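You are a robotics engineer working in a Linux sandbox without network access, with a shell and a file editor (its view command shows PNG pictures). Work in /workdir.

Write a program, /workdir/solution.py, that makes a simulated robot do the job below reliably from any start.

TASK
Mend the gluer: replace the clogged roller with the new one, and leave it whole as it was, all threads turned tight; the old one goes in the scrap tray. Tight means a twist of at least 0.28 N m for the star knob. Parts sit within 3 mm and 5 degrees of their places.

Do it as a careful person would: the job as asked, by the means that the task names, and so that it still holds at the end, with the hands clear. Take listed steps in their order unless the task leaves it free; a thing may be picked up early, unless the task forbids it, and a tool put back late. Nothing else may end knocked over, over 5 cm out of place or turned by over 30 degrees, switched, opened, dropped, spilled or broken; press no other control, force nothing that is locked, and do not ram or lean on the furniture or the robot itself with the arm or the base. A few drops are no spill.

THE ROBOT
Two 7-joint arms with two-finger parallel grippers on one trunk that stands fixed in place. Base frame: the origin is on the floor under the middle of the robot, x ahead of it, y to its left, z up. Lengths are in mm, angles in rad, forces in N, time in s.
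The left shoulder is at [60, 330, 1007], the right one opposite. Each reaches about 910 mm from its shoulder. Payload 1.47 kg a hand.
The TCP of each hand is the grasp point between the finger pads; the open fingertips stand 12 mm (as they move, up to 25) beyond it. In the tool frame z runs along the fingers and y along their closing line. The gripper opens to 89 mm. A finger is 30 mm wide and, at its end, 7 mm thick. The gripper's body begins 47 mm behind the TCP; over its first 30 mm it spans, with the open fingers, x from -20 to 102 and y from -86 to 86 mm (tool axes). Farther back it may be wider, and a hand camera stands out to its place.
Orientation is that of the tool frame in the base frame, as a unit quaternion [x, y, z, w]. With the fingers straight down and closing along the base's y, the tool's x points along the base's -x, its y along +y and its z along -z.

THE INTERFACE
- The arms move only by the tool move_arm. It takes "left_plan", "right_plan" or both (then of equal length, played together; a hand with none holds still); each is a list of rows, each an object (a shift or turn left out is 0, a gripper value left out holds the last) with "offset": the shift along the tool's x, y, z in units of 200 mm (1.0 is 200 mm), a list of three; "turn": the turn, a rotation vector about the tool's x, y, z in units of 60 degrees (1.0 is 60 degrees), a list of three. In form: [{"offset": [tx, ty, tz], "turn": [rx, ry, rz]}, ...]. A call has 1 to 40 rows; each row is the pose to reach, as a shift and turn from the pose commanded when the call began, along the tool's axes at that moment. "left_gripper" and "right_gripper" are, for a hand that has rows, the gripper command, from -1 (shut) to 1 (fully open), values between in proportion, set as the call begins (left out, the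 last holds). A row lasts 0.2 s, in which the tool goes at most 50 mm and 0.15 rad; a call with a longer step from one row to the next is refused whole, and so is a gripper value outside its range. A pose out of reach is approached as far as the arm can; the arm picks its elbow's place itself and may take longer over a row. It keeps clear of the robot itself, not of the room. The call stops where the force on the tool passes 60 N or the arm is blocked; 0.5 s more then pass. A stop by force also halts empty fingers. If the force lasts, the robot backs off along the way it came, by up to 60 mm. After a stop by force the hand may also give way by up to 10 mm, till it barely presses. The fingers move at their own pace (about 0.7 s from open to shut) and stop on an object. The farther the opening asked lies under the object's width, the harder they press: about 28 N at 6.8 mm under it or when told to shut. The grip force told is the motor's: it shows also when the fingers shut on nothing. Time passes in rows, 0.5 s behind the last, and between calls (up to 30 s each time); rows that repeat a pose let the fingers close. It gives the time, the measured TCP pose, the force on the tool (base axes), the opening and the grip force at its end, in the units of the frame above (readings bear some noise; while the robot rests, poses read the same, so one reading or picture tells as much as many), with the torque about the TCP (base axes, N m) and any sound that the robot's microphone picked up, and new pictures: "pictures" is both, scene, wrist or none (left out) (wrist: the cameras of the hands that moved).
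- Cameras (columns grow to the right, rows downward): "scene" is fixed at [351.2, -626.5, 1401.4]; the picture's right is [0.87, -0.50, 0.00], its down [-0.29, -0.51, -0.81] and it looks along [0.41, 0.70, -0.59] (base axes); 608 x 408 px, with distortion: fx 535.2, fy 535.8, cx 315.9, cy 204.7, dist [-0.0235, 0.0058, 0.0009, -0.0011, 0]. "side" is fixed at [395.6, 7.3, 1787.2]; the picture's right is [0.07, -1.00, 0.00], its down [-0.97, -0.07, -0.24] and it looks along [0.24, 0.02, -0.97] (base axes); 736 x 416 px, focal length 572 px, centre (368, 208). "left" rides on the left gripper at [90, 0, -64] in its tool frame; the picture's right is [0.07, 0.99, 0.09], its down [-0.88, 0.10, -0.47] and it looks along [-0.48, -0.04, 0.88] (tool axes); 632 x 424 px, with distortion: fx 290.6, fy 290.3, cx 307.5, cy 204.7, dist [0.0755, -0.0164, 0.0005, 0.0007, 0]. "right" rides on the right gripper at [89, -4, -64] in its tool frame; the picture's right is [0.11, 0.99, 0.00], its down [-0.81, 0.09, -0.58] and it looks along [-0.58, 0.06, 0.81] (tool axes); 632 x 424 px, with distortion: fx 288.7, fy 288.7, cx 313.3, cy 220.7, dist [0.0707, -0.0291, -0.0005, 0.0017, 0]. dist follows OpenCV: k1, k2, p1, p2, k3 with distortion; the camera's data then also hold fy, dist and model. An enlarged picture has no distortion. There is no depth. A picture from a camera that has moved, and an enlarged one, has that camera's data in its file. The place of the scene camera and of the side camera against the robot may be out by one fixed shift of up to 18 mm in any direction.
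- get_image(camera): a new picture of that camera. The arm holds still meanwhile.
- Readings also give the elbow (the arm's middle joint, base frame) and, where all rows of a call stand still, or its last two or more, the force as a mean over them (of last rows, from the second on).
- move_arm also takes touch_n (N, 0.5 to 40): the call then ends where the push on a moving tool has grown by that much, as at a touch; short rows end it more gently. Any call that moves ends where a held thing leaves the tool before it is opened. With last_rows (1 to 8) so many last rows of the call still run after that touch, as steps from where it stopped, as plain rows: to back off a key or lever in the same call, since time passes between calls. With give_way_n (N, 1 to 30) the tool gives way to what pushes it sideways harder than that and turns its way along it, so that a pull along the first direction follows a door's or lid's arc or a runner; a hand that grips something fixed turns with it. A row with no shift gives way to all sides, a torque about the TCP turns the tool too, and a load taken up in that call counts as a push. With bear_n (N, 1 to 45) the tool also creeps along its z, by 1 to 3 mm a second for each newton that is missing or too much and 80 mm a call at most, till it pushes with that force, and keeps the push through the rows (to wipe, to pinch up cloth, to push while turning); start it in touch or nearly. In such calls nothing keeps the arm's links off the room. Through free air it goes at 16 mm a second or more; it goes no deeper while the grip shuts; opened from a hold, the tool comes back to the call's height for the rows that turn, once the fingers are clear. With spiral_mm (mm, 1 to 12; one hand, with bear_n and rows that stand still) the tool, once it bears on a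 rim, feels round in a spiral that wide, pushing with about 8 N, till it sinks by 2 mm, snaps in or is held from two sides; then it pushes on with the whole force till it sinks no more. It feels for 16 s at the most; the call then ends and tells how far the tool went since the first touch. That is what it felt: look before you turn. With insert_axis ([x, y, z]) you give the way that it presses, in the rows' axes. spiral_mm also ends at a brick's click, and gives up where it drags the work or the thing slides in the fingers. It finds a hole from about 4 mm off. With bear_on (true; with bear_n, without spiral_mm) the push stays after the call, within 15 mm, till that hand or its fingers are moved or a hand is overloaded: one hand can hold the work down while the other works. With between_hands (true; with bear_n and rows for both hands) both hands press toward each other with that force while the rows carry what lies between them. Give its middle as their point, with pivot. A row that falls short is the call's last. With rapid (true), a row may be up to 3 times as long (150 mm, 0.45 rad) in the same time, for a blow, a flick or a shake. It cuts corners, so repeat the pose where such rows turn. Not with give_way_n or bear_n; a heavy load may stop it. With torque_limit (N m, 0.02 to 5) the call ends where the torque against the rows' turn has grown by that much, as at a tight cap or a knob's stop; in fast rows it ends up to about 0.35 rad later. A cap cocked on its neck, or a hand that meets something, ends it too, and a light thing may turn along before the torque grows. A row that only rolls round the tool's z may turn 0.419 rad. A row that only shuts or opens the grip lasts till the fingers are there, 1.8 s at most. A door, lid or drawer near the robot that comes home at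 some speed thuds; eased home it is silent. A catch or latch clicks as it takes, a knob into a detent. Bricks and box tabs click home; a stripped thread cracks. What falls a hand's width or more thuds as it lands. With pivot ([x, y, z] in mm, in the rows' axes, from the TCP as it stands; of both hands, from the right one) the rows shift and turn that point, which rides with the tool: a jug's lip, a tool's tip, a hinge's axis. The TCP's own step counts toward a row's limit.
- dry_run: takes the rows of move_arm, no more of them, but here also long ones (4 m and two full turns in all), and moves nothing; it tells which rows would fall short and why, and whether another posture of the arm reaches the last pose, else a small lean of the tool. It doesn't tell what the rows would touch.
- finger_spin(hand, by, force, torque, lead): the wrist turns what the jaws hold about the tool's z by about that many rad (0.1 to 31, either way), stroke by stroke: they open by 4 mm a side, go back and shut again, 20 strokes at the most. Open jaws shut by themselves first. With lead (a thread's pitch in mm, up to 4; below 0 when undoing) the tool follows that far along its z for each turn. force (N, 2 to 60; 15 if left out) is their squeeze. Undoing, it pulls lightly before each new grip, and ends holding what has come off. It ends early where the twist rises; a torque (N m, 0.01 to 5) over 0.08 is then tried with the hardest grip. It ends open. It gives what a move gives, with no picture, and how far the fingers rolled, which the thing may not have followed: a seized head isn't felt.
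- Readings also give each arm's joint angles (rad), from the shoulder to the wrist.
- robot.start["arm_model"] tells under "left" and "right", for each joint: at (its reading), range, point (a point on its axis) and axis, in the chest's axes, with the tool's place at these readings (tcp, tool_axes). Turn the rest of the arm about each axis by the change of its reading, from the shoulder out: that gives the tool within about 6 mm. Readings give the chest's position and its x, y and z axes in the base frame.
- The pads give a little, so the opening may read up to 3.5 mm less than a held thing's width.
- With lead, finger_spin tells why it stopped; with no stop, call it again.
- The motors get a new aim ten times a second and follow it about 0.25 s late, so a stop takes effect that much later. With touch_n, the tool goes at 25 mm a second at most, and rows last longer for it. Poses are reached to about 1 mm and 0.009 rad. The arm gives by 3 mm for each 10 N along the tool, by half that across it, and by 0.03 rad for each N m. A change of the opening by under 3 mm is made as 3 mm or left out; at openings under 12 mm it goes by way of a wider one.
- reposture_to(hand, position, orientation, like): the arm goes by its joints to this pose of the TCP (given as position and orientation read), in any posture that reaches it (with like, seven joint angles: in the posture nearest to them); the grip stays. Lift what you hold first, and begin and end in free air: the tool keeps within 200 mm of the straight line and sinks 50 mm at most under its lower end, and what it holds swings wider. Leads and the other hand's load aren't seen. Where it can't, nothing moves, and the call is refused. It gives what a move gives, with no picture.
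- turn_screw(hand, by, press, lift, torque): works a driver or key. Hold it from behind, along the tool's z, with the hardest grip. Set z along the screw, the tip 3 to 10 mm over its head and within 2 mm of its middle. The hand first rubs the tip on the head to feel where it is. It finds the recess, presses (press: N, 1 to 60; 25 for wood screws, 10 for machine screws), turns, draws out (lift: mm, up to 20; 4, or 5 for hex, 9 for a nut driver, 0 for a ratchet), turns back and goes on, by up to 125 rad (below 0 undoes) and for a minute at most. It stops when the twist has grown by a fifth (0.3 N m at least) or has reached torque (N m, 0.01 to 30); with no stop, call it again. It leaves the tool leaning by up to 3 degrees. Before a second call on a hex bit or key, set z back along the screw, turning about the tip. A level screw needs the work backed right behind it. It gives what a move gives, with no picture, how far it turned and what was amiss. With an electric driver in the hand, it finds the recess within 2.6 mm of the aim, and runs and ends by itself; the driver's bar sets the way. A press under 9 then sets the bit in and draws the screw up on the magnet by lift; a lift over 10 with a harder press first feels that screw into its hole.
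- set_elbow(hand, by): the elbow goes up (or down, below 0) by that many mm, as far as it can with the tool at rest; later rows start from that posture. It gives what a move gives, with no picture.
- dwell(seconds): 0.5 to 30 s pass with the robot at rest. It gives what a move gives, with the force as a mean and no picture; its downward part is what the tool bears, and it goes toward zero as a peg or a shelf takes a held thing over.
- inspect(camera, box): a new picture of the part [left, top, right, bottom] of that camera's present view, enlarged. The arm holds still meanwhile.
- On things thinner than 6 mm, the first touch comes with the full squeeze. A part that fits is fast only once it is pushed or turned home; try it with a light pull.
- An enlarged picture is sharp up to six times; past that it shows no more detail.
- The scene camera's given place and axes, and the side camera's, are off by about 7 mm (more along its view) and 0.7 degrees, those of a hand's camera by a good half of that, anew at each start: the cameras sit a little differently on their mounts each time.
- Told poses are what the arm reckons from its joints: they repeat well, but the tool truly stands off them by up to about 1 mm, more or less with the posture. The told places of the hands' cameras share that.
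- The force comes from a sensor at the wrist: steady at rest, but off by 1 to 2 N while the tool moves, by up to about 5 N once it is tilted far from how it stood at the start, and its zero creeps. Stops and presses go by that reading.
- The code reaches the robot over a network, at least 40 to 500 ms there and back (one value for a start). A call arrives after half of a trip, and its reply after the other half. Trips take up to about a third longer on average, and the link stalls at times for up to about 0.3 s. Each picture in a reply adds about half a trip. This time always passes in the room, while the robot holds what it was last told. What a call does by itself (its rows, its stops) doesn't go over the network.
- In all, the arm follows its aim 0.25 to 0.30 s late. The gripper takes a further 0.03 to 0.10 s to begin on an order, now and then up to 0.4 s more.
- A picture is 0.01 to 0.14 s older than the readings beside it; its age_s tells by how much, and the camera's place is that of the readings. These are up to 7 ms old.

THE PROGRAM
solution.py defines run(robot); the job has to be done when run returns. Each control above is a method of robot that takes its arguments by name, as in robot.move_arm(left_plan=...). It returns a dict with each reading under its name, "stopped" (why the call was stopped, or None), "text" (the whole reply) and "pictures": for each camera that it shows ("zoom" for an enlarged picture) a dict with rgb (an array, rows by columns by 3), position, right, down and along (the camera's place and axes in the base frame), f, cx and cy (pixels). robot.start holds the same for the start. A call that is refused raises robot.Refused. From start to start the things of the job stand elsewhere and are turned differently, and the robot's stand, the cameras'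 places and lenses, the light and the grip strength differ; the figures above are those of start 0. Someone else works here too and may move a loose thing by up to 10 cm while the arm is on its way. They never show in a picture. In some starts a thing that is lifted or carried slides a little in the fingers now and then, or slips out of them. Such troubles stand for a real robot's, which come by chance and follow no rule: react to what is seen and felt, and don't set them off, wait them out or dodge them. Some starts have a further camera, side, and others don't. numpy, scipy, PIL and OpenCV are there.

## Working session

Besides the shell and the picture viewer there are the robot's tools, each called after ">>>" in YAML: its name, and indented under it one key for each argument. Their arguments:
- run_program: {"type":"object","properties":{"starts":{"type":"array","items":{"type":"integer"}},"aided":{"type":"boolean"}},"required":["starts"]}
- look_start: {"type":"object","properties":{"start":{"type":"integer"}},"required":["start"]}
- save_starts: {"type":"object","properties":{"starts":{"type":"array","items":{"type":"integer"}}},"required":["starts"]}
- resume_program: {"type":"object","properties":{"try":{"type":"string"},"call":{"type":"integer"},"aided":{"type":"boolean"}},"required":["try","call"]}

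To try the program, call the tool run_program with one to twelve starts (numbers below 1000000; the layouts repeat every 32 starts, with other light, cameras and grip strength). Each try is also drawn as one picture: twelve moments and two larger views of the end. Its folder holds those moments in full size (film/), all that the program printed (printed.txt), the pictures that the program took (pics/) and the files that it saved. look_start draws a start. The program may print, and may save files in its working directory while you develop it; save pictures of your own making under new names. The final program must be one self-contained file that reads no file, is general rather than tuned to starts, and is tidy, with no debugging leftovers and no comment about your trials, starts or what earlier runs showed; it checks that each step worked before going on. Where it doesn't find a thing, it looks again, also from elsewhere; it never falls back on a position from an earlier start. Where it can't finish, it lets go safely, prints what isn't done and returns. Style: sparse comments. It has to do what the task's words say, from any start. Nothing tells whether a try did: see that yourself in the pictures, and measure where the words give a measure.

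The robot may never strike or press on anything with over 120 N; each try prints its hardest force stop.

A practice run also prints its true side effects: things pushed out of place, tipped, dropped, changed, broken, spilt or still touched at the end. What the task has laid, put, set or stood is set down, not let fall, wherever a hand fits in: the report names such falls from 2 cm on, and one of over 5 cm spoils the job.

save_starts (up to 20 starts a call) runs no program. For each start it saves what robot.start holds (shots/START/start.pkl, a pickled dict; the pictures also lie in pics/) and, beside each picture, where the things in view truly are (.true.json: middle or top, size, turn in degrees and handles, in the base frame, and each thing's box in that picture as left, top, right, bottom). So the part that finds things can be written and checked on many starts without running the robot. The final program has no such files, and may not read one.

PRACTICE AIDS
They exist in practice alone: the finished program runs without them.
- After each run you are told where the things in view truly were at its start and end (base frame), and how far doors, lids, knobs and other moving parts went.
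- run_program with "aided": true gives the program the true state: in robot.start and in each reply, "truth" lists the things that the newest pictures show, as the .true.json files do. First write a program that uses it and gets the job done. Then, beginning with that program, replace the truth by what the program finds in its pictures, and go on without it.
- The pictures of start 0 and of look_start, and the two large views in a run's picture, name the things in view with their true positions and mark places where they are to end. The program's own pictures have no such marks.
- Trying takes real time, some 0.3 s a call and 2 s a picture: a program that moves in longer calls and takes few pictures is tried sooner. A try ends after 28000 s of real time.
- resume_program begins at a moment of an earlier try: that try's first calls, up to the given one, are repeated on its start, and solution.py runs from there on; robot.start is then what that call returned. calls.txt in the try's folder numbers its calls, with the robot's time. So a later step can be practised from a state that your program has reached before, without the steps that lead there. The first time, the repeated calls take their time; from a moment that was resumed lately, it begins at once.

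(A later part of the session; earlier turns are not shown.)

```bash
cd /workdir && cat src/g_job.py
```

```text
# ---------------------------------------------------------------- grasps

REGRASP = 300


def by_size(limit, step):
    return sorted(range(-limit, limit + 1, step), key=abs)


def grip(part, yaw, lean):
    """The tool's pose in the part's frame, leaning about the closing line so that the pads stay flat."""
    dip = 15 * abs(math.sin(math.radians(lean)))
    if part is KNOB and abs(lean) > 105:
        point, tip = -5 * EZ, vec(-10 * np.sign(lean), 0, -fingertip(HUB))
    elif part is KNOB:
        beyond = min(14, (17 - dip) / max(math.cos(math.radians(lean)), 0.1))
        point, tip = 7 * EZ, (beyond - fingertip(part.width)) * EZ
    elif part is YOKE:
        point, tip = STUD + (dip - 5.5) * EZ, -fingertip(part.width) * EZ
    else:
        point, tip = 0 * EZ, (11 - fingertip(part.width)) * EZ
    return flat(point, yaw) @ tilt(EY, lean) @ DOWN @ pose(tip)


def is_toppled(part):
    return part is KNOB and between(part.pose[:3, 2], EZ) > 20


def tilt_left(lean):
    """How far from upright a knob is set down that is held at this lean; past its rim it would fall back."""
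    left = np.clip(lean, -30, 60) - lean
    return left if abs(left) < 93 else 180


def stance(arm, part, T, grasp, most=12):
    """The tool's pose for a part at T. A roller is rolled about its axis as far as the reach needs it."""
    tools = [T @ tilt(EY, roll) @ grasp for roll in (by_size(most, 2) if part in ROLLERS else (0,))]
    return next((tool for tool in tools if arm.reaches(tool)), min(tools, key=arm.stretch))


def strain(arm, tool):
    """Leaning, a low camera, things close to the hand and a wound-up wrist all count against a pose."""
    camera = tool[:3, 0]
    return (between(tool[:3, 2], -EZ) + 30 * max(0, -camera[2]) + 3 * (camera @ arm.gluer[:3, 0])
            + 60 * arm.bench.crowds(tool) + max(0, abs(arm.roll(tool) - 180) - 130) / 5)


def clash(arm, part, tools):
    """For each tool pose, a cost for how near and how deep the opened hand comes into other things."""
    points = np.array([apply(tool, hand(part.width + 16)) for tool in tools])
    return sum(weight * np.minimum(shape.exit(T, points, 200 * EZ, margin) * 200, 12).sum(1)
               for shape, T in neighbours(part, arm.gluer) for margin, weight in ((2.5, 0.2), (-0.5, 5)))


def is_open(arm, part, tool):
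    return not arm.bench.crowds(tool) and clash(arm, part, [tool])[0] < 20


def grasps(arm, part, T, goals):
    """Yields the tool poses within reach that take a part at T, each with its cost."""
    if part is KNOB and between(T[:3, 2], EZ) > 20:
        for lean in range(-175, 180, 5):
            grasp, left = grip(part, 0, lean), abs(tilt_left(lean))
            for tool in (T @ tilt(EZ, spin) @ grasp for spin in range(0, 360, 15)):
                if abs(tool[2, 1]) < 0.5 and arm.reaches(tool):
                    yield 100 * (left > 10) + 100 * (left > 85) + left / 4 + 90 * abs(tool[2, 1]) + strain(arm, tool), tool
        return
    spins = {KNOB: [tilt(EZ, spin) for spin in range(0, 360, 60)], YOKE: [np.eye(4)]}
    spins = spins.get(part, [tilt(EY, roll) for roll in by_size(32, 4)])
    for lean in by_size(30, 2):
        for yaw in (0,) if part is KNOB else (90, -90):
            grasp = grip(part, yaw, lean)
            onward = [stance(arm, part, goal, grasp) for goal in goals]
            cost = sum(strain(arm, tool) for tool in onward) if all(map(arm.reaches, onward)) else REGRASP
            for tool in (T @ spin @ grasp for spin in spins):
                if arm.reaches(tool):
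                    yield cost + strain(arm, tool), tool


def best_grasp(arm, part, goals=(), failed=()):
    """The easiest tool pose that takes a part, and how far it stands aside along its closing line; or None."""
    T, options = part.pose, [(math.inf, None)]
    along = (0,) if part is KNOB else (0, 11, -11, 22, -22)
    shifts = [(a, b) for a in along for b in ((0, 5, -5, 10, -10) if part in ROLLERS else (0, 5, -5))]
    for cost, tool in sorted(grasps(arm, part, T, goals), key=lambda option: option[0])[:400]:
        if cost > min(option[0] for option in options):
            break
        tools = [shifted(tool, a * T[:3, 1] + b * tool[:3, 1]) for a, b in shifts]
        for (a, b), U, extra in zip(shifts, tools, clash(arm, part, tools)):
            for d in (inv(before) @ U for before in failed):
                extra += 6 * max(0, 10 - norm(d[:3, 3] * (0.4, 1.5, 0.4)) - norm(rotvec(d[:3, :3])) / 5)
            options.append((cost + extra + 0.5 * abs(a) + 1.5 * abs(b), (U, b)))
    return min(options, key=lambda option: option[0])[1]


def footprint(part, grasp):
    """Points of a part and round the opened fingers, in the part's frame."""
    tips = [(x, side * (part.width / 2 + 22), 0) for x in (-15, 0, 15) for side in (-1, 1)]
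    return np.r_[part.shape.edges[::5, :3], apply(grasp, tips)]


def free_place(arm, bench, part, grasp, near, wish=lambda T: True):
    """The best pose on bare bench at which this grasp can set a part down, or None."""
    lie = pose(part.rest * EZ)
    if part is KNOB:
        left = tilt_left(math.degrees(math.atan2(grasp[2, 0], -grasp[2, 2])))
        lie = shifted(tilt(grasp[:3, 1], left), np.interp(abs(left), (0, 30, 60, 90, 180), (14, 18, 17, 21, 14)) * EZ)
    points = bench.places[np.linalg.norm((bench.places - arm.shoulder)[:, :2], axis=1) < 820]
    points[:, 2] = arm.gluer[2, 3] + BENCH
    brink = np.maximum(0, -40 - apply(inv(arm.gluer), points)[:, 0])
    options = []
    for yaw in range(0, 360, 15):
        spare = bench.clearance(points[:, None] + apply(tilt(EZ, yaw) @ lie, footprint(part, grasp)))
        cost = np.linalg.norm(points - near, axis=1) / 12 + brink / 3 - 2 * np.minimum(spare, 30)
        for k in sorted(np.flatnonzero(spare > 9), key=cost.__getitem__):
            T = flat(points[k], yaw) @ lie
            if arm.reaches(T @ grasp) and is_open(arm, part, shifted(T @ grasp, 4 * EZ)):
                options.append((cost[k] + strain(arm, T @ grasp) + arm.winding(T @ grasp) / 20, T))
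                break
    return next((T for _, T in sorted(options, key=lambda option: option[0]) if wish(T)), None)


def levelled(T):
    """A roller's pose with its z axis turned up."""
    x = unit(np.cross(T[:3, 1], EZ))
    return pose(T[:3, 3], np.c_[x, T[:3, 1], np.cross(x, T[:3, 1])])


def apart(A, B, part):
    """How far two poses of a part lie apart, in mm or degrees, whichever is more."""
    d = inv(A) @ B
    if part in ROLLERS:
        return max(norm(d[:3, 3]), between(d[:3, 1], EY))
    return max(norm(d[:3, 3]), between(d[:3, 2], EZ), abs(wrap(heading(d[:3, 0]), part.period)))


# ---------------------------------------------------------------- the job

SURE = 0.58
TRIALS = [(0, 0), (0, 1), (0, -1), (1, 0), (-1, 0), (0, 0), (0, 2), (0, -2), (1, 1), (-1, -1), (1, -1), (-1, 1)]
TWIST, LEAST_TWIST = 0.43, 0.32


class Job:
    def __init__(self, robot):
        self.left, self.right = self.arms = Arm(robot, "left"), Arm(robot, "right")
        self.main = self.bench = self.thread_end = self.yoke_seat = self.idle_force = self.idle_torque = None
        for part in PARTS:
            part.pose = None

    # ------------------------------------------------------------ looking

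    def find_gluer(self):
        for arm in self.arms:
            arm.unfold()
        for ahead, aside in ((440, -80), (420, -200), (480, 60), (340, -140)):
            for arm in self.arms:
                arm.move(arm.folded(ahead, aside))
                G, share = find_gluer(arm.look(), arm.pose[:3, 3] + (140, -100 * arm.sign, -210))
                arm.move(arm.folded())
                if share > 0.7:
                    return G
        raise Trouble("the gluer is not in sight")

    def calibrate(self, arm):
        """Measures the gluer and the place of this arm's camera together, from several sides."""
        views = []
        for shift in (0, 25):
            for roll, distance, lean, aside in ((30, 130, 25, 0), (100, 110, 0, 0), (170, 140, 15, -90),
                                                (240, 120, 0, 0), (305, 120, 15, 90)):
                arm.travel(arm.vantage(arm.gluer[:3, 3], roll + shift, distance, lean, aside * arm.sign), WIDEST)
                views.append(arm.look())
            for lens in (False, True, True):
                G = arm.gluer
                x, share = fit(views, lambda x: gluer_parts(G @ flat(x[:3], x[3])), (10, 10, 10, 5),
                               others=gluer_clutter(G), calibrate=lens)
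                arm.gluer, arm.fix = G @ flat(x[:3], x[3]), views[0].fix
            if share > 0.7:
                arm.bench_colour = bench_chroma(views, arm.gluer)
                return views
        raise Trouble("the gluer could not be measured")

    def prepare(self):
        G = self.find_gluer()
        self.main = min(self.arms, key=lambda arm: norm(apply(G, STUD) - arm.shoulder))
        for arm in self.arms:
            arm.gluer = G
        for arm in sorted(self.arms, key=lambda arm: arm is self.main):
            views = self.calibrate(self.use(arm))
            G = arm.gluer
            self.bench = self.left.bench = self.right.bench = self.bench or Bench(G)
            YOKE.pose, KNOB.pose, OLD.pose = G, G @ KNOB_SEAT, G @ ROLLER_SEAT
            for view in views:
                self.bench.survey(view, arm.bench_colour)
            part = TRAY if arm is self.left else NEW
            part.pose = G @ pose((20, 290 * arm.sign, BENCH + part.rest))
            for view in self.search(arm, part):
                self.bench.survey(view, arm.bench_colour)
        KNOB.pose, merit = max((refine(views, KNOB, G @ KNOB_SEAT @ tilt(EZ, yaw), spread=(1, 1, 3, 0.1, 0.1, 15))
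                                for yaw in (0, 20, 40)), key=lambda result: result[1])
        if merit < SURE:
            raise Trouble("the knob is not on its stud")
        self.scan(self.use(self.main))

    def other(self, arm):
        return self.right if arm is self.left else self.left

    def use(self, arm):
        other = self.other(arm)
        if other.sign * (other.pose[1, 3] - other.shoulder[1]) < 220:
            other.retire()
        return arm

    def scan(self, arm):
        """Looks over the bench on this arm's side."""
        for aside, roll in ((260, 110), (520, 130), (520, 50)):
            point = apply(arm.gluer, (0, aside * arm.sign, BENCH))
            arm.travel(arm.vantage(point, roll, 250))
            self.bench.survey(arm.look(), arm.bench_colour)

    def ring(self, arm, part, point, distance):
        """Views of a point from all round."""
        if norm((point - arm.shoulder)[:2]) > norm((point - self.other(arm).shoulder)[:2]) + 150 and not arm.load:
            arm = self.other(arm)
        views = []
        for roll in (50, 135, 225, 310)[::1 if arm.roll(arm.aim) < 180 else -1]:
            vantage = arm.overhead(arm.vantage(point, roll, distance))
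            if between(vantage[:3, 2], -EZ) < 50 and is_open(arm, part, vantage):
                self.use(arm).travel(vantage, WIDEST)
                views.append(arm.look())
        return views

    def spot(self, arm, part, views):
        """Updates the pose of a part that lies about as it was last seen; tells whether it does."""
        starts = [part.pose @ tilt(EZ, yaw) for yaw in ((0, 180) if part in ROLLERS else (0,))]
        T, merit = best_fit(views, part, starts, neighbours(part, arm.gluer), LEVEL)
        if merit > SURE:
            part.pose = levelled(T) if part in ROLLERS else T
        return merit > SURE

    def search(self, arm, part):
        """Looks for a part from high up, first where it was and then along the bench; checks doubtful finds closely."""
        G, tried = arm.gluer, []
        x, y, _ = apply(inv(G), part.pose[:3, 3])
        for aside in sorted(np.arange(-630 + (y + 630) % 250, 600, 250), key=lambda aside: abs(aside - y)):
            centre = apply(G, (np.clip(x, -20, 50), aside, BENCH))
            views = self.ring(arm, part, centre, 220)
            if not views:
                continue
            if part is not TRAY and TRAY.pose is not None:
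                self.spot(arm, TRAY, views)
            others = neighbours(part, G)
            guesses = [T for T in candidates(views, part, centre, 290, range(10, 111, 20), 30)
                       if (inv(G) @ T)[0, 3] > -140]
            for _ in range(3):
                guesses = [T for T in guesses if all(norm(T[:2, 3] - point[:2]) > 45 for point in tried)]
                T, merit = find(views, part, guesses[:5], others)
                if merit < 0.35:
                    break
                tried.append(T[:3, 3])
                close = [] if merit > 0.78 and part is not KNOB else self.ring(arm, part, T[:3, 3], 110)
                if close:
                    again = candidates(close, part, T[:3, 3], 40, (-24, -12, 0, 12), 2)
                    T, merit = find(close if len(close) > 2 else close + views, part, [T, *again], others)
                if merit > SURE + 0.04:
                    part.pose = levelled(T) if part in ROLLERS else T
                    return views
        raise Trouble(f"the {part.name} is not in sight")

    def inspect_hold(self, arm):
        """Measures how the part sits in the fingers, in which it may have slid."""
        view, part = arm.look(), arm.load
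        near = copy.copy(view)
        near.masks = view.masks[:1]
        down = arm.pose[:3, :3].T @ -EZ * (1, 0, 1)
        x, share = max((fit([near], lambda x: [(part.shape, arm.pose @ nudge(x) @ arm.hold)], (4, 0.6, 8, 1, 5, 1),
                            reaches, start=np.r_[slide * down, 0, 0, 0])
                        for slide, reaches in [(0, (25, 16, 10, 6, 4, 3)), *((s, (7, 5, 3, 3)) for s in range(-5, 16, 3))]),
                       key=lambda result: result[1] - 0.003 * norm(result[0]))
        if share > 0.5:
            arm.hold = nudge(x) @ arm.hold
        part.pose = arm.pose @ arm.hold
        view.masks = near.masks + [(part.envelope, part.pose)]
        return view

    # ------------------------------------------------------------ taking and setting down

    def close_on(self, arm, part, aside):
        arm.shut()
        if all(abs(arm.width - width) > 3.5 for width in ((HUB, 39, 43) if is_toppled(part) else (part.width,))):
            arm.release(part.width + 18)
            return False
        arm.take(part, pose(aside * EY) @ inv(arm.pose) @ part.pose)
        return True

    def pick(self, arm, part, goals):
        """Takes a loose part, if it can in a grasp that suits the goals; tells whether the part was within reach."""
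        failed = []
        for _ in range(14):
            choice = best_grasp(arm, part, goals, failed)
            if choice is None:
                return False
            tool, aside = choice
            planned, back = part.pose, unit(EZ - tool[2, 1] * tool[:3, 1])
            self.use(arm).travel(shifted(tool, 55 * back), part.width + 16)
            if not self.spot(arm, part, [arm.look()]):
< truncated lines 307-342 >
..."
        if arm.load.pose[2, 3] - place[2, 3] > slack:
            self.inspect_hold(arm)
        return arm.load.pose[2, 3] - place[2, 3] <= slack

    def set_down(self, arm, tool):
        """Lowers the load till it touches and lets go, unless it touches at the wrong height."""
        place = tool @ arm.hold
        arm.carry(shifted(tool, 40 * EZ))
        arm.lower(shifted(tool, 7 * EZ), 4, 4)
        if not arm.stopped:
            arm.lower(shifted(tool, -9 * EZ), 3, 1)
        if arm.stopped and self.is_down(arm, place, 5):
            arm.release(arm.load.width + 16)
            arm.rise(55)
            return True
        arm.rise(45)
        return False

    def grasp_of(self, arm):
        """The tool's pose in the frame of its load, as that frame is turned for `grip`."""
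        grasp = inv(arm.hold)
        if arm.load in ROLLERS:
            grasp = tilt(EY, math.degrees(math.atan2(-grasp[0, 2], grasp[2, 2])) + 180) @ grasp
        elif arm.load is KNOB:
            grasp = tilt(EZ, -60 * round((heading(grasp[:3, 1]) - 90) / 60)) @ grasp
        return grasp

    def park(self, arm, wish=lambda T: True, reserved=None, near=None):
        """Sets the load down on bare bench, if it can at a place that meets the wish and spares the reserved one."""
        part, near = arm.load, arm.gluer[:3, 3] if near is None else near
        for attempt in range(7):
            bench = copy.copy(self.bench)
            for other in PARTS:
                if other is not part and other.pose is not None:
                    bench.occupy(apply(other.pose, other.body))
            if reserved is not None and attempt < 3:
                bench.occupy(reserved)
            place = free_place(arm, bench, part, self.grasp_of(arm), near, wish if attempt < 4 else lambda T: True)
            if place is None:
                self.scan(arm)
                continue
            arm.carry(shifted(place @ self.grasp_of(arm), 50 * EZ))
            self.bench.notice(self.inspect_hold(arm), arm.bench_colour)
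            area = apply(place, footprint(part, self.grasp_of(arm)))
            if self.bench.clearance(area) > 4:
                if self.set_down(arm, place @ self.grasp_of(arm)):
                    return
                self.bench.occupy(area)
        raise Trouble(f"there is no free place for the {part.name}")

    def persist(self, part, action):
        """Runs an action with a part, and after a slip finds the part and runs it again."""
        for _ in range(5):
            try:
                return action()
            except Slipped as slip:
                print(f"The {part.name} slipped out of the fingers.")
                slip.arm.move(slip.arm.overhead(slip.arm.aim))
                self.search(slip.arm, part)
        raise Trouble(f"the {part.name} keeps slipping")

    def insert(self, arm, seat, clear, touch):
        """Lowers the load into its seat; where it stops short, tries again a little to one side."""
        part = arm.load
        for offset in TRIALS:
            target = seat @ pose(1.3 * vec(*offset, 0))
            arm.carry(shifted(stance(arm, part, target, self.grasp_of(arm)), clear * EZ))
            self.inspect_hold(arm)
            tool = stance(arm, part, target, self.grasp_of(arm))
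            arm.settle(shifted(tool, clear * EZ))
            arm.lower(shifted(tool, -4 * EZ), touch)
            if self.is_down(arm, seat, 2.5):
                arm.release(part.width + 14)
                arm.rise(55)
                return
            arm.rise(tool[2, 3] + clear - arm.pose[2, 3])
        raise Trouble(f"the {part.name} does not go into its seat")

    def is_seated(self, arm, part, seat):
        part.pose = seat
        return self.spot(arm, part, [arm.look()]) and apart(part.pose, seat, part) < 3

    # ------------------------------------------------------------ the knob on its thread

    def stroke_ends(self, centre):
        middle = self.main.azimuth(centre) + 180
        return [flat(centre, middle + end) for end in (-60, 60)]

    def knob_grasp(self):
        """The grasp with the least lean that keeps a whole stroke in reach."""
        for lean in range(0, 31, 2):
            if all(self.main.reaches(end @ grip(KNOB, 0, lean)) for end in self.stroke_ends(KNOB.pose[:3, 3])):
                return grip(KNOB, 0, lean)
        raise Trouble("the knob is out of reach")

    def grip_knob(self, way, grasp):
        """Grips the knob on two flats near the start of a stroke; tells how far it can be turned from there."""
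        arm = self.main
        for _ in range(3):
            start = self.stroke_ends(KNOB.pose[:3, 3])[way < 0]
            lost = (way * heading((inv(start) @ KNOB.pose)[:3, 0]) + 10) % 60 - 10
            tool = start @ tilt(EZ, way * lost) @ grasp
            if norm(tool[:3, 3] - arm.pose[:3, 3]) > 15:
                arm.travel(shifted(tool, 40 * EZ), 60)
                arm.lower(tool, 4, 2.5)
            else:
                arm.move(tool)
            self.idle_force, self.idle_torque = arm.force[2], arm.torque[2]
            arm.shut()
            if abs(arm.width - KNOB.width) < 2:
                return way * (120 - lost)
            arm.release(60)
            arm.rise(55)
            self.spot(arm, KNOB, [arm.look()])
        raise Trouble("the knob could not be gripped")

    def turn_knob(self, by, step, **options):
        """Turns the gripped knob along its thread, and learns from the arm's give where the stud is."""
        arm, centre, yaw = self.main, KNOB.pose[:3, 3].copy(), heading(KNOB.pose[:3, 0])
        before, angles = arm.pose, np.linspace(0, by, min(38, math.ceil(abs(by) / step)) + 1)[1:]
        arm.play([flat(centre + a / 360 * PITCH * EZ, a) @ pose(-centre) @ arm.aim for a in [*angles, by, by]], **options)
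        turned = heading((arm.pose @ inv(before))[:3, 0])
        if abs(turned) > 80:
            R = turn(turned * EZ)[:2, :2]
            pivot = np.linalg.solve(np.eye(2) - R, arm.pose[:2, 3] - R @ before[:2, 3])
            centre[:2] += np.clip(0.7 * (pivot - centre[:2]), -1, 1)
        KNOB.pose = flat(centre + turned / 360 * PITCH * EZ, yaw + turned)

    def knob_is_free(self):
        arm = self.main
        height, aim = arm.pose[2, 3], arm.aim
        arm.play([shifted(aim, dz * EZ) for dz in (2.5, 5, 5, 5)])
        return arm.pose[2, 3] - height > 1.5 and arm.force[2] > self.idle_force - 2.5

    def unscrew(self):
        arm, grasp = self.use(self.main), self.knob_grasp()
        for _ in range(36):
            self.turn_knob(self.grip_knob(1, grasp), 7.5, torque_limit=1.5)
            tool = arm.pose
            if not arm.stopped and self.knob_is_free():
                arm.take(KNOB, inv(tool) @ KNOB.pose)
                self.thread_end = KNOB.pose[:3, 3]
                self.inspect_hold(arm)
                self.thread_end = self.thread_end + np.clip((tool @ arm.hold)[:3, 3] - self.thread_end, -1.5, 1.5)
                return
            arm.release(60)
        raise Trouble("the knob does not come off")

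    def start_thread(self):
        """Sets the knob on the stud and turns it till it holds against a light pull."""
        arm = self.main
        for offset in TRIALS:
            place = self.stroke_ends(self.thread_end + 1.5 * vec(*offset, 0))[1]
            arm.carry(shifted(place @ self.grasp_of(arm), 16 * EZ))
            self.inspect_hold(arm)
            tool = place @ self.grasp_of(arm)
            arm.settle(shifted(tool, 8 * EZ))
            self.idle_force = arm.force[2]
            arm.lower(shifted(tool, -5 * EZ), 3, 0.8)
            if self.is_down(arm, place, 4):
                self.turn_knob(-120, 5, torque_limit=0.25)
                engaged = KNOB.pose
                if not self.knob_is_free():
                    arm.release(60)
                    KNOB.pose = engaged
                    return
            arm.rise(12)
        raise Trouble("the knob does not take the thread")

    def twist(self):
        arm = self.main
        return arm.torque[2] - self.idle_torque + np.cross(arm.pose[:3, 3] - KNOB.pose[:3, 3], arm.force)[2] / 1000

    def snug(self):
        """Turns on in small steps till the twist is reached or the jaws give; tells the highest lasting twist."""
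        most = peak = 0.0
        for step in range(25):
            self.turn_knob(-2.5, 2.5)
            readings = [self.twist()]
            while len(readings) < 5 and (len(readings) < 2 or max(readings) > LEAST_TWIST):
                self.main.still(1)
                readings.append(self.twist())
            most, peak = max(most, sum(readings) / 5), max(peak, *readings)
            if most >= TWIST or self.main.width > KNOB.width + 1.8 or (step >= 6 and peak < 0.15):
                break
        return most

    def tighten(self):
        arm, grasp = self.main, self.knob_grasp()
        seat = (arm.gluer @ KNOB_SEAT)[2, 3]
        for _ in range(36):
            self.turn_knob(self.grip_knob(-1, grasp), 7.5 if KNOB.pose[2, 3] > seat + 3 else 3, torque_limit=0.2)
            twist = self.snug() if arm.stopped else 0.0
            arm.release(60)
            if twist >= LEAST_TWIST:
                arm.rise(55)
                return twist
        raise Trouble("the knob does not get tight")

    # ------------------------------------------------------------ the steps

    def knob_off(self):
        arm, reserved = self.main, None
        options = list(grasps(arm, YOKE, arm.gluer, ()))
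        if not options:
            raise Trouble("the yoke is out of reach")
        grasp = inv(arm.gluer) @ min(options, key=lambda option: option[0])[1]
        place = free_place(arm, self.bench, YOKE, grasp, arm.gluer[:3, 3])
        if place is not None:
            reserved = apply(place, footprint(YOKE, grasp))

        def action():
            self.fetch(arm, KNOB)
            self.park(arm, reserved=reserved)

        self.persist(KNOB, action)

    def yoke_off(self):
        arm = self.main

        def action():
            self.fetch(arm, YOKE)
            if self.yoke_seat is None:
                lay = YOKE.pose if apart(YOKE.pose, arm.gluer, YOKE) < 4 else arm.gluer
                self.yoke_seat = flat(lay[:3, 3], heading(lay[:3, 0]))
            self.park(arm)

        self.persist(YOKE, action)

    def tray_place(self, arm):
        """Where in the tray the held roller goes, and the tool's pose for that."""
        floor = np.r_[TRAY.pose[:2, 3], arm.gluer[2, 3] + BENCH + 4 + OLD.rest]
        yaws = [heading(TRAY.pose[:3, 1]) + end + skew for end in (0, 180) for skew in (0, -15, 15)]
        tools = [stance(arm, OLD, flat(floor, yaw), self.grasp_of(arm), 20) for yaw in yaws]
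        return min(tools, key=lambda tool: strain(arm, tool) + 100 * (not arm.reaches(tool))
                   + 30 * abs(tool[:3, 1] @ TRAY.pose[:3, 0]) + arm.winding(tool) / 20)

    def lay_in_tray(self, arm):
        for _ in range(6):
            planned = TRAY.pose
            arm.carry(shifted(self.tray_place(arm), 48 * EZ))
            if not self.spot(arm, TRAY, [self.inspect_hold(arm)]):
                self.search(arm, TRAY)
            if apart(planned, TRAY.pose, TRAY) < 10 and self.set_down(arm, self.tray_place(arm)):
                return
        raise Trouble("the clogged roller could not be laid in the tray")

    def is_in_tray(self, arm):
        if not self.spot(arm, TRAY, self.search(arm, OLD)):
            self.search(arm, TRAY)
        ends = apply(inv(TRAY.pose) @ OLD.pose, [(0, -70, 0), (0, 62, 0)])
        return bool((abs(ends) < (100, 65, 25)).all())

    def scrap_old_roller(self):
        arm = self.left

        def action():
            for _ in range(3):
                self.fetch(arm, OLD)
                self.lay_in_tray(arm)
                if self.is_in_tray(arm):
                    return
            raise Trouble("the clogged roller does not stay in the tray")

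        self.persist(OLD, action)

    def put_back(self, arm, part, seat, clear, touch):
        for _ in range(4):
            self.fetch(arm, part, [seat])
            self.insert(arm, seat, clear, touch)
            if self.is_seated(arm, part, seat):
                return
        raise Trouble(f"the {part.name} does not sit right")

    def fit_new_roller(self):
        self.persist(NEW, lambda: self.put_back(self.right, NEW, self.right.gluer @ ROLLER_SEAT, 30, 4))

    def yoke_on(self):
        self.persist(YOKE, lambda: self.put_back(self.main, YOKE, self.yoke_seat, 33, 7))

    def knob_on(self):
        def action():
            self.fetch(self.main, KNOB, self.stroke_ends(self.thread_end))
            self.start_thread()

        self.persist(KNOB, action)
        print(f"The knob is tight at {self.tighten():.2f} N m.")

    def check(self):
        arm, G = self.main, self.main.gluer
        views = []
        for roll in (120, 240):
            arm.travel(arm.vantage(G[:3, 3], roll, 120), WIDEST)
            views.append(arm.look())
        seats = {YOKE: G, NEW: G @ ROLLER_SEAT, KNOB: flat(apply(G, KNOB_SEAT[:3, 3]), heading(KNOB.pose[:3, 0]))}
        for part, seat in seats.items():
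            others = [(FRAME, G)] + [(p.shape, T) for p, T in seats.items() if p is not part]
            T, merit = refine(views, part, seat, others)
            if merit < SURE or norm((T - seat)[:3, 3]) > 3:
                raise Trouble(f"the {part.name} does not sit in its place")

    def give_back(self, arm):
        """Lets go of the load only once it rests on something where it was taken."""
        arm.carry(shifted(arm.origin, 50 * EZ))
        arm.lower(shifted(arm.origin, -25 * EZ), 3, 2.5)
        arm.release(arm.width + 16)

    def withdraw(self):
        """Sets down whatever is still held and takes both hands away."""
        for arm in sorted(self.arms, key=lambda arm: arm.load is None):
            for action in (lambda: arm.load and self.park(arm), lambda: arm.load and self.give_back(arm),
                           lambda: arm.load or arm.release(max(55, arm.width)),
                           lambda: arm.gluer is None or arm.retire()):
                try:
                    action()
                except (Trouble, arm.robot.Refused) as trouble:
                    print(f"While withdrawing: {trouble}.")


def run(robot):
    job = Job(robot)
    steps = [("find and measure the gluer", job.prepare), ("take the knob off", job.knob_off),
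             ("take the yoke off", job.yoke_off), ("scrap the clogged roller", job.scrap_old_roller),
             ("fit the new roller", job.fit_new_roller), ("put the yoke back", job.yoke_on),
             ("turn the knob tight", job.knob_on), ("check the gluer", job.check)]
    try:
        while steps:
            steps[0][1]()
            steps.pop(0)
        print("The gluer is mended.")
    except (Trouble, robot.Refused) as trouble:
        print(f"Stopped: {trouble}. Not done: {', '.join(name for name, _ in steps)}.")
    job.withdraw()
```

```bash
cd /workdir && sed -n 300,345p src/g_job.py; cat src/f_arm.py
```

```text
            choice = best_grasp(arm, part, goals, failed)
            if choice is None:
                return False
            tool, aside = choice
            planned, back = part.pose, unit(EZ - tool[2, 1] * tool[:3, 1])
            self.use(arm).travel(shifted(tool, 55 * back), part.width + 16)
            if not self.spot(arm, part, [arm.look()]):
                self.search(arm, part)
            if apart(planned, part.pose, part) > 5:
                continue
            tool = part.pose @ inv(planned) @ tool
            self.use(arm).travel(shifted(tool, 38 * back), part.width + 16)
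            if arm.off(shifted(tool, 38 * back)) < 4 and arm.lower(tool, 4, 2.5) < 4.5:
                seen, merit = refine([arm.look()], part, part.pose, neighbours(part, arm.gluer))
                if merit > 0.4 and apart(part.pose, seen, part) < 8 and self.close_on(arm, part, aside):
                    return True
            failed.append(tool)
            arm.move(shifted(arm.aim, 45 * back), step=12)
        raise Trouble(f"the {part.name} could not be taken")

    def fetch(self, arm, part, goals=()):
        """Takes a part upright and in a grasp that suits the goals, if need be by way of the bench or the other hand."""
        def suits(T):
            return any(cost < REGRASP for cost, _ in grasps(arm, part, T, goals))

        for _ in range(7):
            if part is KNOB and norm((inv(arm.gluer @ KNOB_SEAT) @ part.pose)[:3, 3] * (1, 1, 0.2)) < 4:
                return self.unscrew()
            taker = next((taker for taker in (arm, self.other(arm), arm)
                          if self.pick(taker, part, goals if taker is arm else ())), None)
            if taker is None:
                raise Trouble(f"the {part.name} is out of reach")
            toppled = is_toppled(part)
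            if taker is arm and not toppled:
                if all(arm.stretch(stance(arm, part, goal, self.grasp_of(arm))) < 636 for goal in goals):
                    return
            self.park(taker, suits, near=None if taker is arm else arm.shoulder)
            if toppled:
                self.search(taker, part)
        raise Trouble(f"the {part.name} could not be taken the right way round")

    def is_down(self, arm, place, slack):
        """Whether the load has come down to this place; if it seems not, looks whether it has slid."""
        if arm.load.pose[2, 3] - place[2, 3] > slack:
            self.inspect_hold(arm)
        return arm.load.pose[2, 3] - place[2, 3] <= slack
# ---------------------------------------------------------------- the arms

DOWN = pose(R=np.diag([-1.0, 1.0, -1.0]))
WIDEST = 88.8


class Arm:
    """One arm. `aim` follows the commanded pose, from which the robot counts its rows."""

    def __init__(self, robot, side):
        self.robot, self.side = robot, side
        self.sign = 1 if side == "left" else -1
        self.shoulder = vec(*robot.start["chest position"]) + (60, 330 * self.sign, 0)
        self.fix = np.eye(4)
        self.gluer = self.bench = self.bench_colour = self.load = self.hold = self.span = self.origin = None
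        self.read(robot.start)
        self.aim = self.pose

    def read(self, reply):
        own = {key[len(self.side) + 1:]: value for key, value in reply.items() if key.startswith(self.side + "_")}
        self.pose = pose(own["position"], Rotation.from_quat(own["orientation"]).as_matrix())
        self.force = vec(*own.get("mean force", own["ft_force"]))
        self.torque = vec(*own["wrist_torque"])
        self.width, self.stopped = own["width"], reply.get("stopped")
        return reply

    def azimuth(self, point):
        return heading(point - self.shoulder)

    def split(self, T):
        """Position, lean and yaw; the yaw is counted within the wrist's own range."""
        lean = unit(np.cross(-EZ, T[:3, 2])) * between(-EZ, T[:3, 2])
        yaw, azimuth = heading(-turn(-lean) @ T[:3, 0]), self.azimuth(T[:3, 3])
        return np.r_[T[:3, 3], lean, azimuth + self.sign * (self.sign * (yaw - azimuth) % 360)]

    def roll(self, T):
        return abs(self.split(T)[6] - self.azimuth(T[:3, 3]))

    def winding(self, T):
        return abs(self.roll(T) - self.roll(self.aim))

    def stretch(self, T):
        """The distance from the shoulder to the wrist with the tool at this pose."""
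        d = self.shoulder - T[:3, 3] + 247 * T[:3, 2]
        along = d @ T[:3, 2]
        return math.hypot(norm(d - along * T[:3, 2]) - 76, along)

    def reaches(self, T):
        lean = between(T[:3, 2], -EZ)
        if lean > 63 or not 280 < self.stretch(T) < 630 or self.stretch(self.overhead(T)) > 642:
            return False
        return abs(self.roll(T) - 180) < (158 if lean < 40 else 55)

    def overhead(self, T):
        """The same pose, raised to where the hand is well above the things on the bench."""
        _, aside, height = apply(inv(self.gluer), T[:3, 3])
        return shifted(T, max(0, np.interp(aside * self.sign, (220, 320), (85, 35)) - height) * EZ)

    def vantage(self, point, roll, distance, lean=0, aside=0):
        """A pose from which the camera looks at a point."""
        azimuth = self.azimuth(point)
        for extra in range(0, 60, 2):
            T = tilt(ray(azimuth + aside - 90), lean) @ tilt(ray(azimuth - 90), extra)
            T = shifted(T @ tilt(EZ, azimuth + self.sign * roll) @ DOWN @ pose(-distance * EZ), point)
            if self.stretch(T) < 620:
                break
        return T

    def play(self, poses, opening=None, **options):
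        steps = [inv(self.aim) @ T for T in poses]
        options[self.side + "_plan"] = [
            {"offset": (T[:3, 3] / 200).tolist(), "turn": (rotvec(T[:3, :3]) / 60).tolist()} for T in steps]
        if opening is not None:
            options[self.side + "_gripper"] = float(np.clip(opening / WIDEST * 2 - 1, -1, 1))
        reply = self.read(self.robot.move_arm(**options))
        self.aim = self.pose if self.stopped else poses[-1]
        if self.load:
            self.load.pose = self.pose @ self.hold
            if self.width < self.span - 9:
                part, self.load, self.aim = self.load, None, self.pose
                raise Slipped(self, part)
        return reply

    def path(self, start, goal, step):
        a, b = self.split(start), self.split(goal)
        count = math.ceil(max(norm((b - a)[:3]) / step, (norm((b - a)[3:6]) + abs((b - a)[6])) / 7, 1))
        return [pose(x[:3], turn(x[3:6]) @ turn(x[6] * EZ)) @ DOWN for x in np.linspace(a, b, count + 1)[1:]]

    def move(self, goal, opening=None, step=40.0, via=()):
        """Moves through free air."""
        stops = [self.aim, *via, goal]
        poses = [T for a, b in zip(stops, stops[1:]) for T in self.path(a, b, min(step, 20) if self.load else step)]
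        for i in range(0, len(poses), 24):
            self.play(poses[i:i + 24], opening)
            if self.stopped:
                raise Trouble(f"the {self.side} arm was stopped on its way ({self.stopped})")
        drift = inv(self.aim) @ self.pose
        self.aim = self.aim @ nudge(np.r_[drift[:3, 3], rotvec(drift[:3, :3])] * (0.5 if self.off(goal) < 3 else 1))

    def carry(self, goal):
        """Takes the load to a pose, no higher than the things on the way need it."""
        if self.off(shifted(goal, (self.pose - goal)[2, 3] * EZ)) < 6:
            return self.move(goal)
        bench, way = self.gluer[2, 3] + BENCH, 400 * EZ
        poses = [shifted(T, (bench - T[2, 3]) * EZ) for T in [self.aim, *self.path(self.aim, goal, 18)]]
        points = np.array([apply(T, np.r_[apply(self.hold, self.load.body), hand(self.width)]) for T in poses])
        heights = np.max([bench + 50 - points[..., 2]] + [shape.exit(T, points, way, 14) * way[2] for shape, T
                                                         in neighbours(self.load, self.gluer)], axis=(0, 2))
        heights = [max(heights[max(i - 1, 0):i + 2]) for i in range(len(poses))]
        heights = [self.aim[2, 3] - bench, *heights, goal[2, 3] - bench]
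        self.move(goal, via=[shifted(T, min(max(heights[:i + 1]), max(heights[i:])) * EZ)
                             for i, T in enumerate(poses, 1)])

    def travel(self, goal, opening=None):
        if self.load:
            return self.carry(goal)
        if norm((goal - self.aim)[:2, 3]) > 30 or abs(self.split(goal)[6] - self.split(self.aim)[6]) > 20:
            for stop in (self.overhead(self.aim), self.overhead(goal)):
                if norm(stop - self.aim) > 1:
                    self.move(stop, opening if norm(stop - goal) < 1 else None)
            if self.off(stop) > 8:
                self.move(self.folded())
                self.unfold()
                self.move(stop)
        if self.off(goal) > 1.5 or opening is not None and abs(opening - self.width) > 3:
            self.move(goal, opening)

    def settle(self, goal):
        for _ in range(4):
            self.move(goal)
            if self.off(goal) < 0.6:
                return
        if self.off(goal) > 2.5:
            raise Trouble(f"the {self.side} arm does not reach its pose")

    def off(self, goal):
        error = inv(goal) @ self.pose
        return max(norm(error[:3, 3]), norm(rotvec(error[:3, :3])))

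    def lower(self, goal, touch, step=1.5):
        """Goes down to a pose or to the first touch; tells by how much it stays above the pose."""
        poses = self.path(self.aim, goal, step)
        for i in range(0, len(poses), 40):
            self.play(poses[i:i + 40], touch_n=touch)
            if self.stopped:
                break
        return self.pose[2, 3] - goal[2, 3]

    def rise(self, by, opening=None):
        self.move(shifted(self.aim, by * EZ), opening, step=12)

    def still(self, rows=3, **options):
        return self.play([self.aim] * rows, **options)

    def shut(self):
        self.still(4, opening=0)

    def take(self, part, hold):
        self.load, self.hold, self.span, self.origin = part, hold, self.width, self.pose

    def release(self, opening):
        self.load = None
        self.still(opening=opening)

    def look(self):
        picture = self.still(1, pictures="wrist")["pictures"][self.side]
        load = [(self.load.envelope, self.load.pose)] if self.load else []
        return View(picture, self.fix, [(fingers(self.width), self.pose), *load], self.bench_colour)

    def folded(self, ahead=440, aside=-80):
        return flat(self.shoulder + (ahead, aside * self.sign, 23), 10 * self.sign) @ DOWN

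    def unfold(self):
        """Takes the elbow-up posture that leaves all joints room."""
        goal = self.folded()
        self.read(self.robot.reposture_to(
            hand=self.side, position=goal[:3, 3].tolist(), like=[0.2, 0.1, 0, 1.7, 0, 1.5, -2.7],
            orientation=Rotation.from_matrix(goal[:3, :3]).as_quat().tolist()))
        self.aim = self.pose

    def retire(self):
        point = np.r_[self.shoulder[:2] + (520, 230 * self.sign), self.gluer[2, 3] + 140]
        self.travel(self.vantage(point, self.roll(self.aim), 0))
```

```bash
cd /workdir && cat src/e_find.py src/c_models.py
```

```text
# ---------------------------------------------------------------- finding things

def plan_view(views, part, centre, radius, cell):
    """Lays the views out on a level square: its points, the part's tone there and the run of the edges."""
    steps = np.arange(-radius, radius + 0.1, cell)
    points = centre + np.stack([*np.meshgrid(steps, steps), np.zeros((len(steps),) * 2)], -1)
    layers, count = 0.0, 0.3
    for view in views:
        seen = view.sees(points.reshape(-1, 3)).reshape(points.shape[:2])
        dy, dx = np.gradient(np.log(cv2.GaussianBlur(view.sample(view.project(points)), (0, 0), 1) + 20), axis=(0, 1))
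        run = ((dx + 1j * dy) ** 2).sum(2)
        run /= abs(run) + 0.003
        layers, count = layers + seen * np.array([view.tone(part, points), run.real, run.imag]), count + seen
    return points, (layers / count).astype(np.float32)


def stencils(plan, yaw, cell):
    """What the layers of a plan view look like where a part lies."""
    size = np.linalg.norm(plan, axis=1).max()
    half = int(1.3 * size / cell) + 2
    inside = np.zeros((2 * half + 1,) * 2, np.uint8)
    corners = plan @ turn(yaw * EZ)[:2, :2].T / cell + half
    cv2.fillPoly(inside, [np.round(corners * 16).astype(np.int32)], 1, shift=4)
    gap = cv2.distanceTransform(1 - inside, cv2.DIST_L2, 3) * cell
    ring = (gap > 2) & (gap < 0.3 * size + 2)
    dy, dx = np.gradient(cv2.GaussianBlur(inside.astype(float), (0, 0), 1))
    run = (dx + 1j * dy) ** 2
    run /= abs(run).sum()
    return np.float32([inside / inside.sum() - ring / ring.sum(), run.real, run.imag])


def candidates(views, part, centre, radius, heights, count, cell=3):
    """The likeliest level poses of a part near `centre`, at these heights over it."""
    size, yaws = np.linalg.norm(part.plan, axis=1).max(), range(0, 1 if part is KNOB else part.period, 10)
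    patterns, found = [stencils(part.plan, yaw, cell) for yaw in yaws], []
    for height in heights:
        points, layers = plan_view(views, part, centre + height * EZ, radius + 1.3 * size, cell)
        near = np.linalg.norm((points - centre)[..., :2], axis=2) <= radius
        for yaw, pattern in zip(yaws, patterns):
            score = sum(cv2.filter2D(layer, -1, stencil) for layer, stencil in zip(layers, pattern)) * near
            peaks = (score > 0.25) & (score == cv2.dilate(score, np.ones((7, 7))))
            found += [(s, yaw, point) for s, point in zip(score[peaks], points[peaks])]
    best = []
    for _, yaw, point in sorted(found, key=lambda c: -c[0])[:500]:
        if all(norm((point - p) * (1, 1, 0.5)) > 0.3 * size + 8 or abs(wrap(yaw - y, part.period)) > 25 for p, y in best):
            best.append((point, yaw))
    return [flat(point, yaw) for point, yaw in best[:count]]


LEVEL, LOOSE = vec(8, 8, 6, 1, 1, 8), vec(8, 8, 8, 12, 12, 10)


def refine(views, part, guess, others=(), spread=LEVEL):
    """The best-fitting pose near a guess, and its merit.

    That is the share of the outline that was found, less if the colour is off or the part sticks in something.
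    """
    x, share = fit(views, lambda x: [(part.shape, guess @ nudge(x))], spread, (12, 8, 5, 4, 3, 2.5), others)
    T = guess @ nudge(x)
    body = apply(T, part.body[::len(part.body) // 60])
    tones = np.concatenate([view.tone(part, body)[view.sees(body, others)] for view in views])
    buried = sum((shape.exit(U, body, 0 * EZ, -3) > 0).mean() for shape, U in others)
    return T, share * min(1, 0.3 + 2 * tones.sum() / max(len(tones), 0.5 * len(body) * len(views))) - buried


def attitudes(part):
    """The ways in which a part may lie where its plan view fits."""
    if part is KNOB:
        return ([tilt(EX, over) @ flat(-7 * EZ, yaw) for over in (0, 180) for yaw in (0, 30)]
                + [tilt(EZ, yaw) @ tilt(EX, 70) for yaw in range(0, 360, 45)])
    if part in ROLLERS:
        return [tilt(EZ, yaw) @ tilt(EX, slope) for yaw in (0, 180) for slope in (0, -30, 30)]
    return [np.eye(4)]


def best_fit(views, part, starts, others, spread, turns=()):
    """Fits a part from each start, then from shaken and turned copies of the best fits."""
    results, chance = [(None, 0.0)], np.random.default_rng(0)
    for shakes in range(7):
        results = sorted(results + [refine(views, part, T, others, spread) for T in starts], key=lambda r: -r[1])
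        if results[0][1] < 0.2 or results[0][1] > 0.78 and (shakes or not turns):
            break
        starts = [T @ nudge(chance.normal(size=6) * spread) for T, merit in results[:4] * 3 if merit > 0]
        starts += [results[0][0] @ A for A in turns]
    return results[0]


def find(views, part, guesses, others):
    """The best pose of a part that may lie in any way near one of the guesses, and its merit."""
    turns = attitudes(part)
    starts = [T @ A for T in guesses for A in turns]
    return best_fit(views, part, starts, others, LEVEL if part is TRAY else LOOSE, turns)


def gluer_parts(G):
    return [(YOKE.shape, G), (FRAME, G)]


def gluer_clutter(G):
    return [(OLD.shape, G @ ROLLER_SEAT), (Shape().rod(23, -14, 18), G @ KNOB_SEAT)]


def find_gluer(view, centre):
    """The pose of the assembled gluer in one view, tried over a range of heights, and how well it fits."""
    best = None, 0.0
    for G in candidates([view], YOKE, centre, 330, range(-90, 91, 30), 6, 4):
        for reaches in ((14, 10, 7), (6, 4, 3, 2.5)):
            x, share = fit([view], lambda x: gluer_parts(G @ flat(x[:3], x[3])), (25, 25, 25, 10), reaches,
                           gluer_clutter(G))
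            G = G @ flat(x[:3], x[3])
        if share > best[1]:
            best = G, share
    return best


def bench_chroma(views, G):
    rim = Shape().outline(rectangle(-94, 85, -176, 111), 0, BENCH, ANY, faces=(1,), uprights=False).edges[:, :3]
    rim, parts = apply(G, rim), gluer_parts(G) + gluer_clutter(G)
    return np.median(np.concatenate([chroma(v.sample(v.project(rim)) + 4)[v.sees(rim, parts)] for v in views]), axis=0)


class Bench:
    """A map of where the bench was bare when last seen."""
    CELL, CORNER = 5, vec(-250, -850)

    def __init__(self, G):
        x, y = np.meshgrid(np.arange(self.CORNER[0], 400, self.CELL), np.arange(self.CORNER[1], 850, self.CELL))
        self.gluer, self.points = G, apply(G, np.stack([x, y, np.full(x.shape, BENCH)], -1))
        self.by_gluer = (abs(x) < 100) & (abs(y) < 400)
        self.places = self.points[(x > -95) & (x < 130) & (x % 15 == 0) & (y % 15 == 0)]
        self.bare, self.votes, self.room = np.zeros(x.shape, bool), np.zeros(x.shape, int), np.zeros(x.shape)

    def in_sight(self, view):
        eye = view.camera[:3, 3] - self.points
        seen = eye[..., 2] > 0.45 * np.linalg.norm(eye, axis=2)
        seen[seen] = view.sees(self.points[seen], margin=6)
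        return seen

    def survey(self, view, colour):
        """Counts as bare what has the bench's colour and no edges."""
        rgb, seen = cv2.GaussianBlur(view.rgb, (0, 0), 1.5) + 4, self.in_sight(view)
        tint = cv2.GaussianBlur(chroma(rgb), (0, 0), 1.5)
        change = cv2.morphologyEx(np.dstack([np.log(rgb[..., 1]), tint]), cv2.MORPH_GRADIENT, np.ones((5, 5)))
        plain = (change < (0.16, 0.035, 0.05)).all(2) & (rgb[..., 1] > 45)
        plain &= np.linalg.norm(tint - colour, axis=2) < np.where(rgb.max(2) > 245, 0.25, 0.11)
        bare = view.sample(view.project(self.points), plain.astype(np.float32)) > 0.5
        self.votes[seen] = np.clip(self.votes + 2 * bare - 1, -1, 2)[seen]
        self.bare[seen] = (bare & (self.votes > 0))[seen]
        self.measure()

    def notice(self, view, colour):
        """Marks things of quite another colour; unlike edges, these can't be the hand's shadow."""
        rgb = view.sample(view.project(self.points), cv2.GaussianBlur(view.rgb, (0, 0), 2)) + 4
        odd = (np.linalg.norm(chroma(rgb) - colour, axis=2) > 0.3) | (rgb[..., 1] < 30)
        self.bare[odd & self.in_sight(view)] = False
        self.measure()

    def measure(self):
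        """Finds for each cell the distance to the nearest thing, edge or place not yet seen."""
        taken = np.pad(~self.bare, 1, constant_values=True).astype(np.uint8)
        _, labels, stats, _ = cv2.connectedComponentsWithStats(taken)
        taken[stats[labels, cv2.CC_STAT_AREA] <= 4] = 0
        room = cv2.distanceTransform(1 - taken, cv2.DIST_L2, 5)[1:-1, 1:-1] * self.CELL
        _, labels = cv2.connectedComponents((room > 9).astype(np.uint8))
        self.room = room * (np.isin(labels, labels[self.by_gluer]) & (labels > 0))

    def cells(self, points):
        index = np.round((apply(inv(self.gluer), points)[..., :2] - self.CORNER) / self.CELL).astype(int)
        return np.clip(index[..., 1], 0, len(self.bare) - 1), np.clip(index[..., 0], 0, len(self.bare[0]) - 1)

    def clearance(self, points):
        return self.room[self.cells(points)].min(-1)

    def occupy(self, points):
        taken = np.zeros(self.bare.shape, np.uint8)
        cv2.fillConvexPoly(taken, cv2.convexHull(np.c_[self.cells(points)[::-1]].astype(np.int32)), 1)
        self.bare = self.bare & (taken == 0)
        self.measure()

    def crowds(self, tool):
        """Whether the gripper's body comes close over an unknown thing; those at the back may be tall."""
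        x, y, z = apply(inv(self.gluer) @ tool, BODY).T
        foot = x - 0.35 * (z - BENCH)
        low, back = (x > -120) & (z < BENCH + 45), foot > 95
        points = np.c_[np.where(back, foot, x), y, z][low | back]
        return not self.bare[self.cells(apply(self.gluer, points))].all()
# ---------------------------------------------------------------- the gluer's parts

# The gluer's frame has its origin in the middle of the yoke, x toward the knob and y away from the motor.
BENCH = -82
STUD = vec(42, 0, 0)
KNOB_SEAT = pose(STUD + 22 * EZ)
ROLLER_SEAT = pose((-21, 0, -16))
PITCH, HUB = 1.25, 22
YOKE_PLAN = [(-59, -62), (59, -62), (59, 62), (-59, 62), (-59, 48), (25, 48), (25, -48), (-59, -48)]


def yoke_shape():
    shape = Shape().outline(YOKE_PLAN, -8, 8, RED, 1, 4)
    return shape.block(25, 58, -61, 61, -8, 8).block(-58, 58, 48, 62, -8, 8).block(-58, 58, -62, -48, -8, 8)


def knob_shape():
    star = circle(1, 48) * (19.65 + 2.3 * np.cos(np.arange(48) * math.pi / 4))[:, None]
    shape = Shape().outline(star, -0.5, 13.7, ANY, 2).rod(17, 0, 13.5).rod(11, -14, 0, ANY, faces=(-1,))
    for yaw in (0, 60, 120):
        shape.solid([(21.5, 0), (17, 5), (-17, 5), (-21.5, 0), (-17, -5), (17, -5)], 0, 13.5, flat((0, 0, 0), yaw))
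    return shape


def roller_shape(colour):
    """The axis runs along y, with the gear at -y."""
    shape = Shape().rod(21.2, -40, 40, colour, ALONG_Y, 1.5).rod(18.2, -74, -66, ANY, ALONG_Y)
    for r, y0, y1, faces in ((9.5, 40, 46, (1,)), (9.5, -46, -40, (-1,)), (6, 46, 66, (1,)), (6, -66, -46, ())):
        shape.rod(r, y0, y1, ANY, ALONG_Y, faces=faces)
    return shape


def frame_shape():
    """Base plate, side plates, glue pan, post, stud, pins, motor and the bench itself."""
    shape = Shape().block(-82, 73, -164, 99, BENCH, -71, GREEN, fillet=1, corner=6)
    shape.block(-61, 19, 48, 60, -71, -8).block(-61, 19, -60, -48, -71, -8).block(-60, 19, -48, 48, -71, -36)
    shape.block(25, 58, -19, 19, -71, -8).block(38, 46, -4, 4, -8, 18)
    shape.block(-50, -44, 52, 58, -8, 4).block(-50, -44, -58, -52, -8, 4)
    return shape.block(-52, 42, -160, -94, -71, -22).block(-140, 500, -800, 800, BENCH - 99, BENCH)


def tray_shape():
    shape = Shape().outline(rectangle(-100, 100, -65, 65), -17.5, 17.5, RED, 1, 8)
    shape.block(-95, 95, 61, 64, -17, 17).block(-95, 95, -64, -61, -17, 17)
    shape.block(96, 99, -60, 60, -17, 17).block(-99, -96, -60, 60, -17, 17)
    return shape.block(-97, 97, -62, 62, -17, -14)


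def redness(r, g, b):
    return (r - g - np.maximum(g - b, 0)) / (r + g) / 0.2


def blueness(r, g, b):
    return (b - np.maximum(r, g)) / (b + np.maximum(r, g)) / 0.15 - 0.6


def brownness(r, g, b):
    return np.minimum(r - b, 3 * (g - b)) / (r + b) / 0.1 - np.clip(redness(r, g, b) - 0.5, 0, 9) * 2


def darkness(r, g, b):
    colour = np.std([r, g, b], axis=0) / np.mean([r, g, b], axis=0)
    return np.maximum((0.75 - g) / 0.4, (b - r) / (b + r) / 0.12) - np.clip(colour - 0.25, 0, 9) * 8


class Part:
    """A loose thing: its shape, its plan view and colour, and where it was last seen.

    `rest` is the height of its middle over the bench and `width` its width where it is gripped.
    """

    def __init__(self, name, shape, plan, period, tone, rest, width=0.0):
        self.name, self.shape, self.plan, self.period = name, shape, np.asarray(plan, float), period
        self.tone, self.rest, self.width = tone, rest, width
        self.envelope, self.body = shape.grown(6), shape.filling()
        self.pose = None


FRAME = frame_shape()
YOKE = Part("yoke", yoke_shape(), YOKE_PLAN, 360, redness, 8, 34)
KNOB = Part("knob", knob_shape(), circle(21), 60, darkness, 14, 39)
OLD = Part("clogged roller", roller_shape(ANY), rectangle(-21, 21, -40, 40), 180, brownness, 21, 41.5)
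NEW = Part("new roller", roller_shape(BLUE), rectangle(-21, 21, -40, 40), 180, blueness, 21, 41)
TRAY = Part("scrap tray", tray_shape(), rectangle(-100, 100, -65, 65), 180, redness, 17.5)
PARTS, ROLLERS = (YOKE, KNOB, OLD, NEW, TRAY), (OLD, NEW)


def neighbours(part, gluer):
    """The shapes and poses of all other things whose places are known."""
    return [(FRAME, gluer)] + [(p.shape, p.pose) for p in PARTS if p is not part and p.pose is not None]
```

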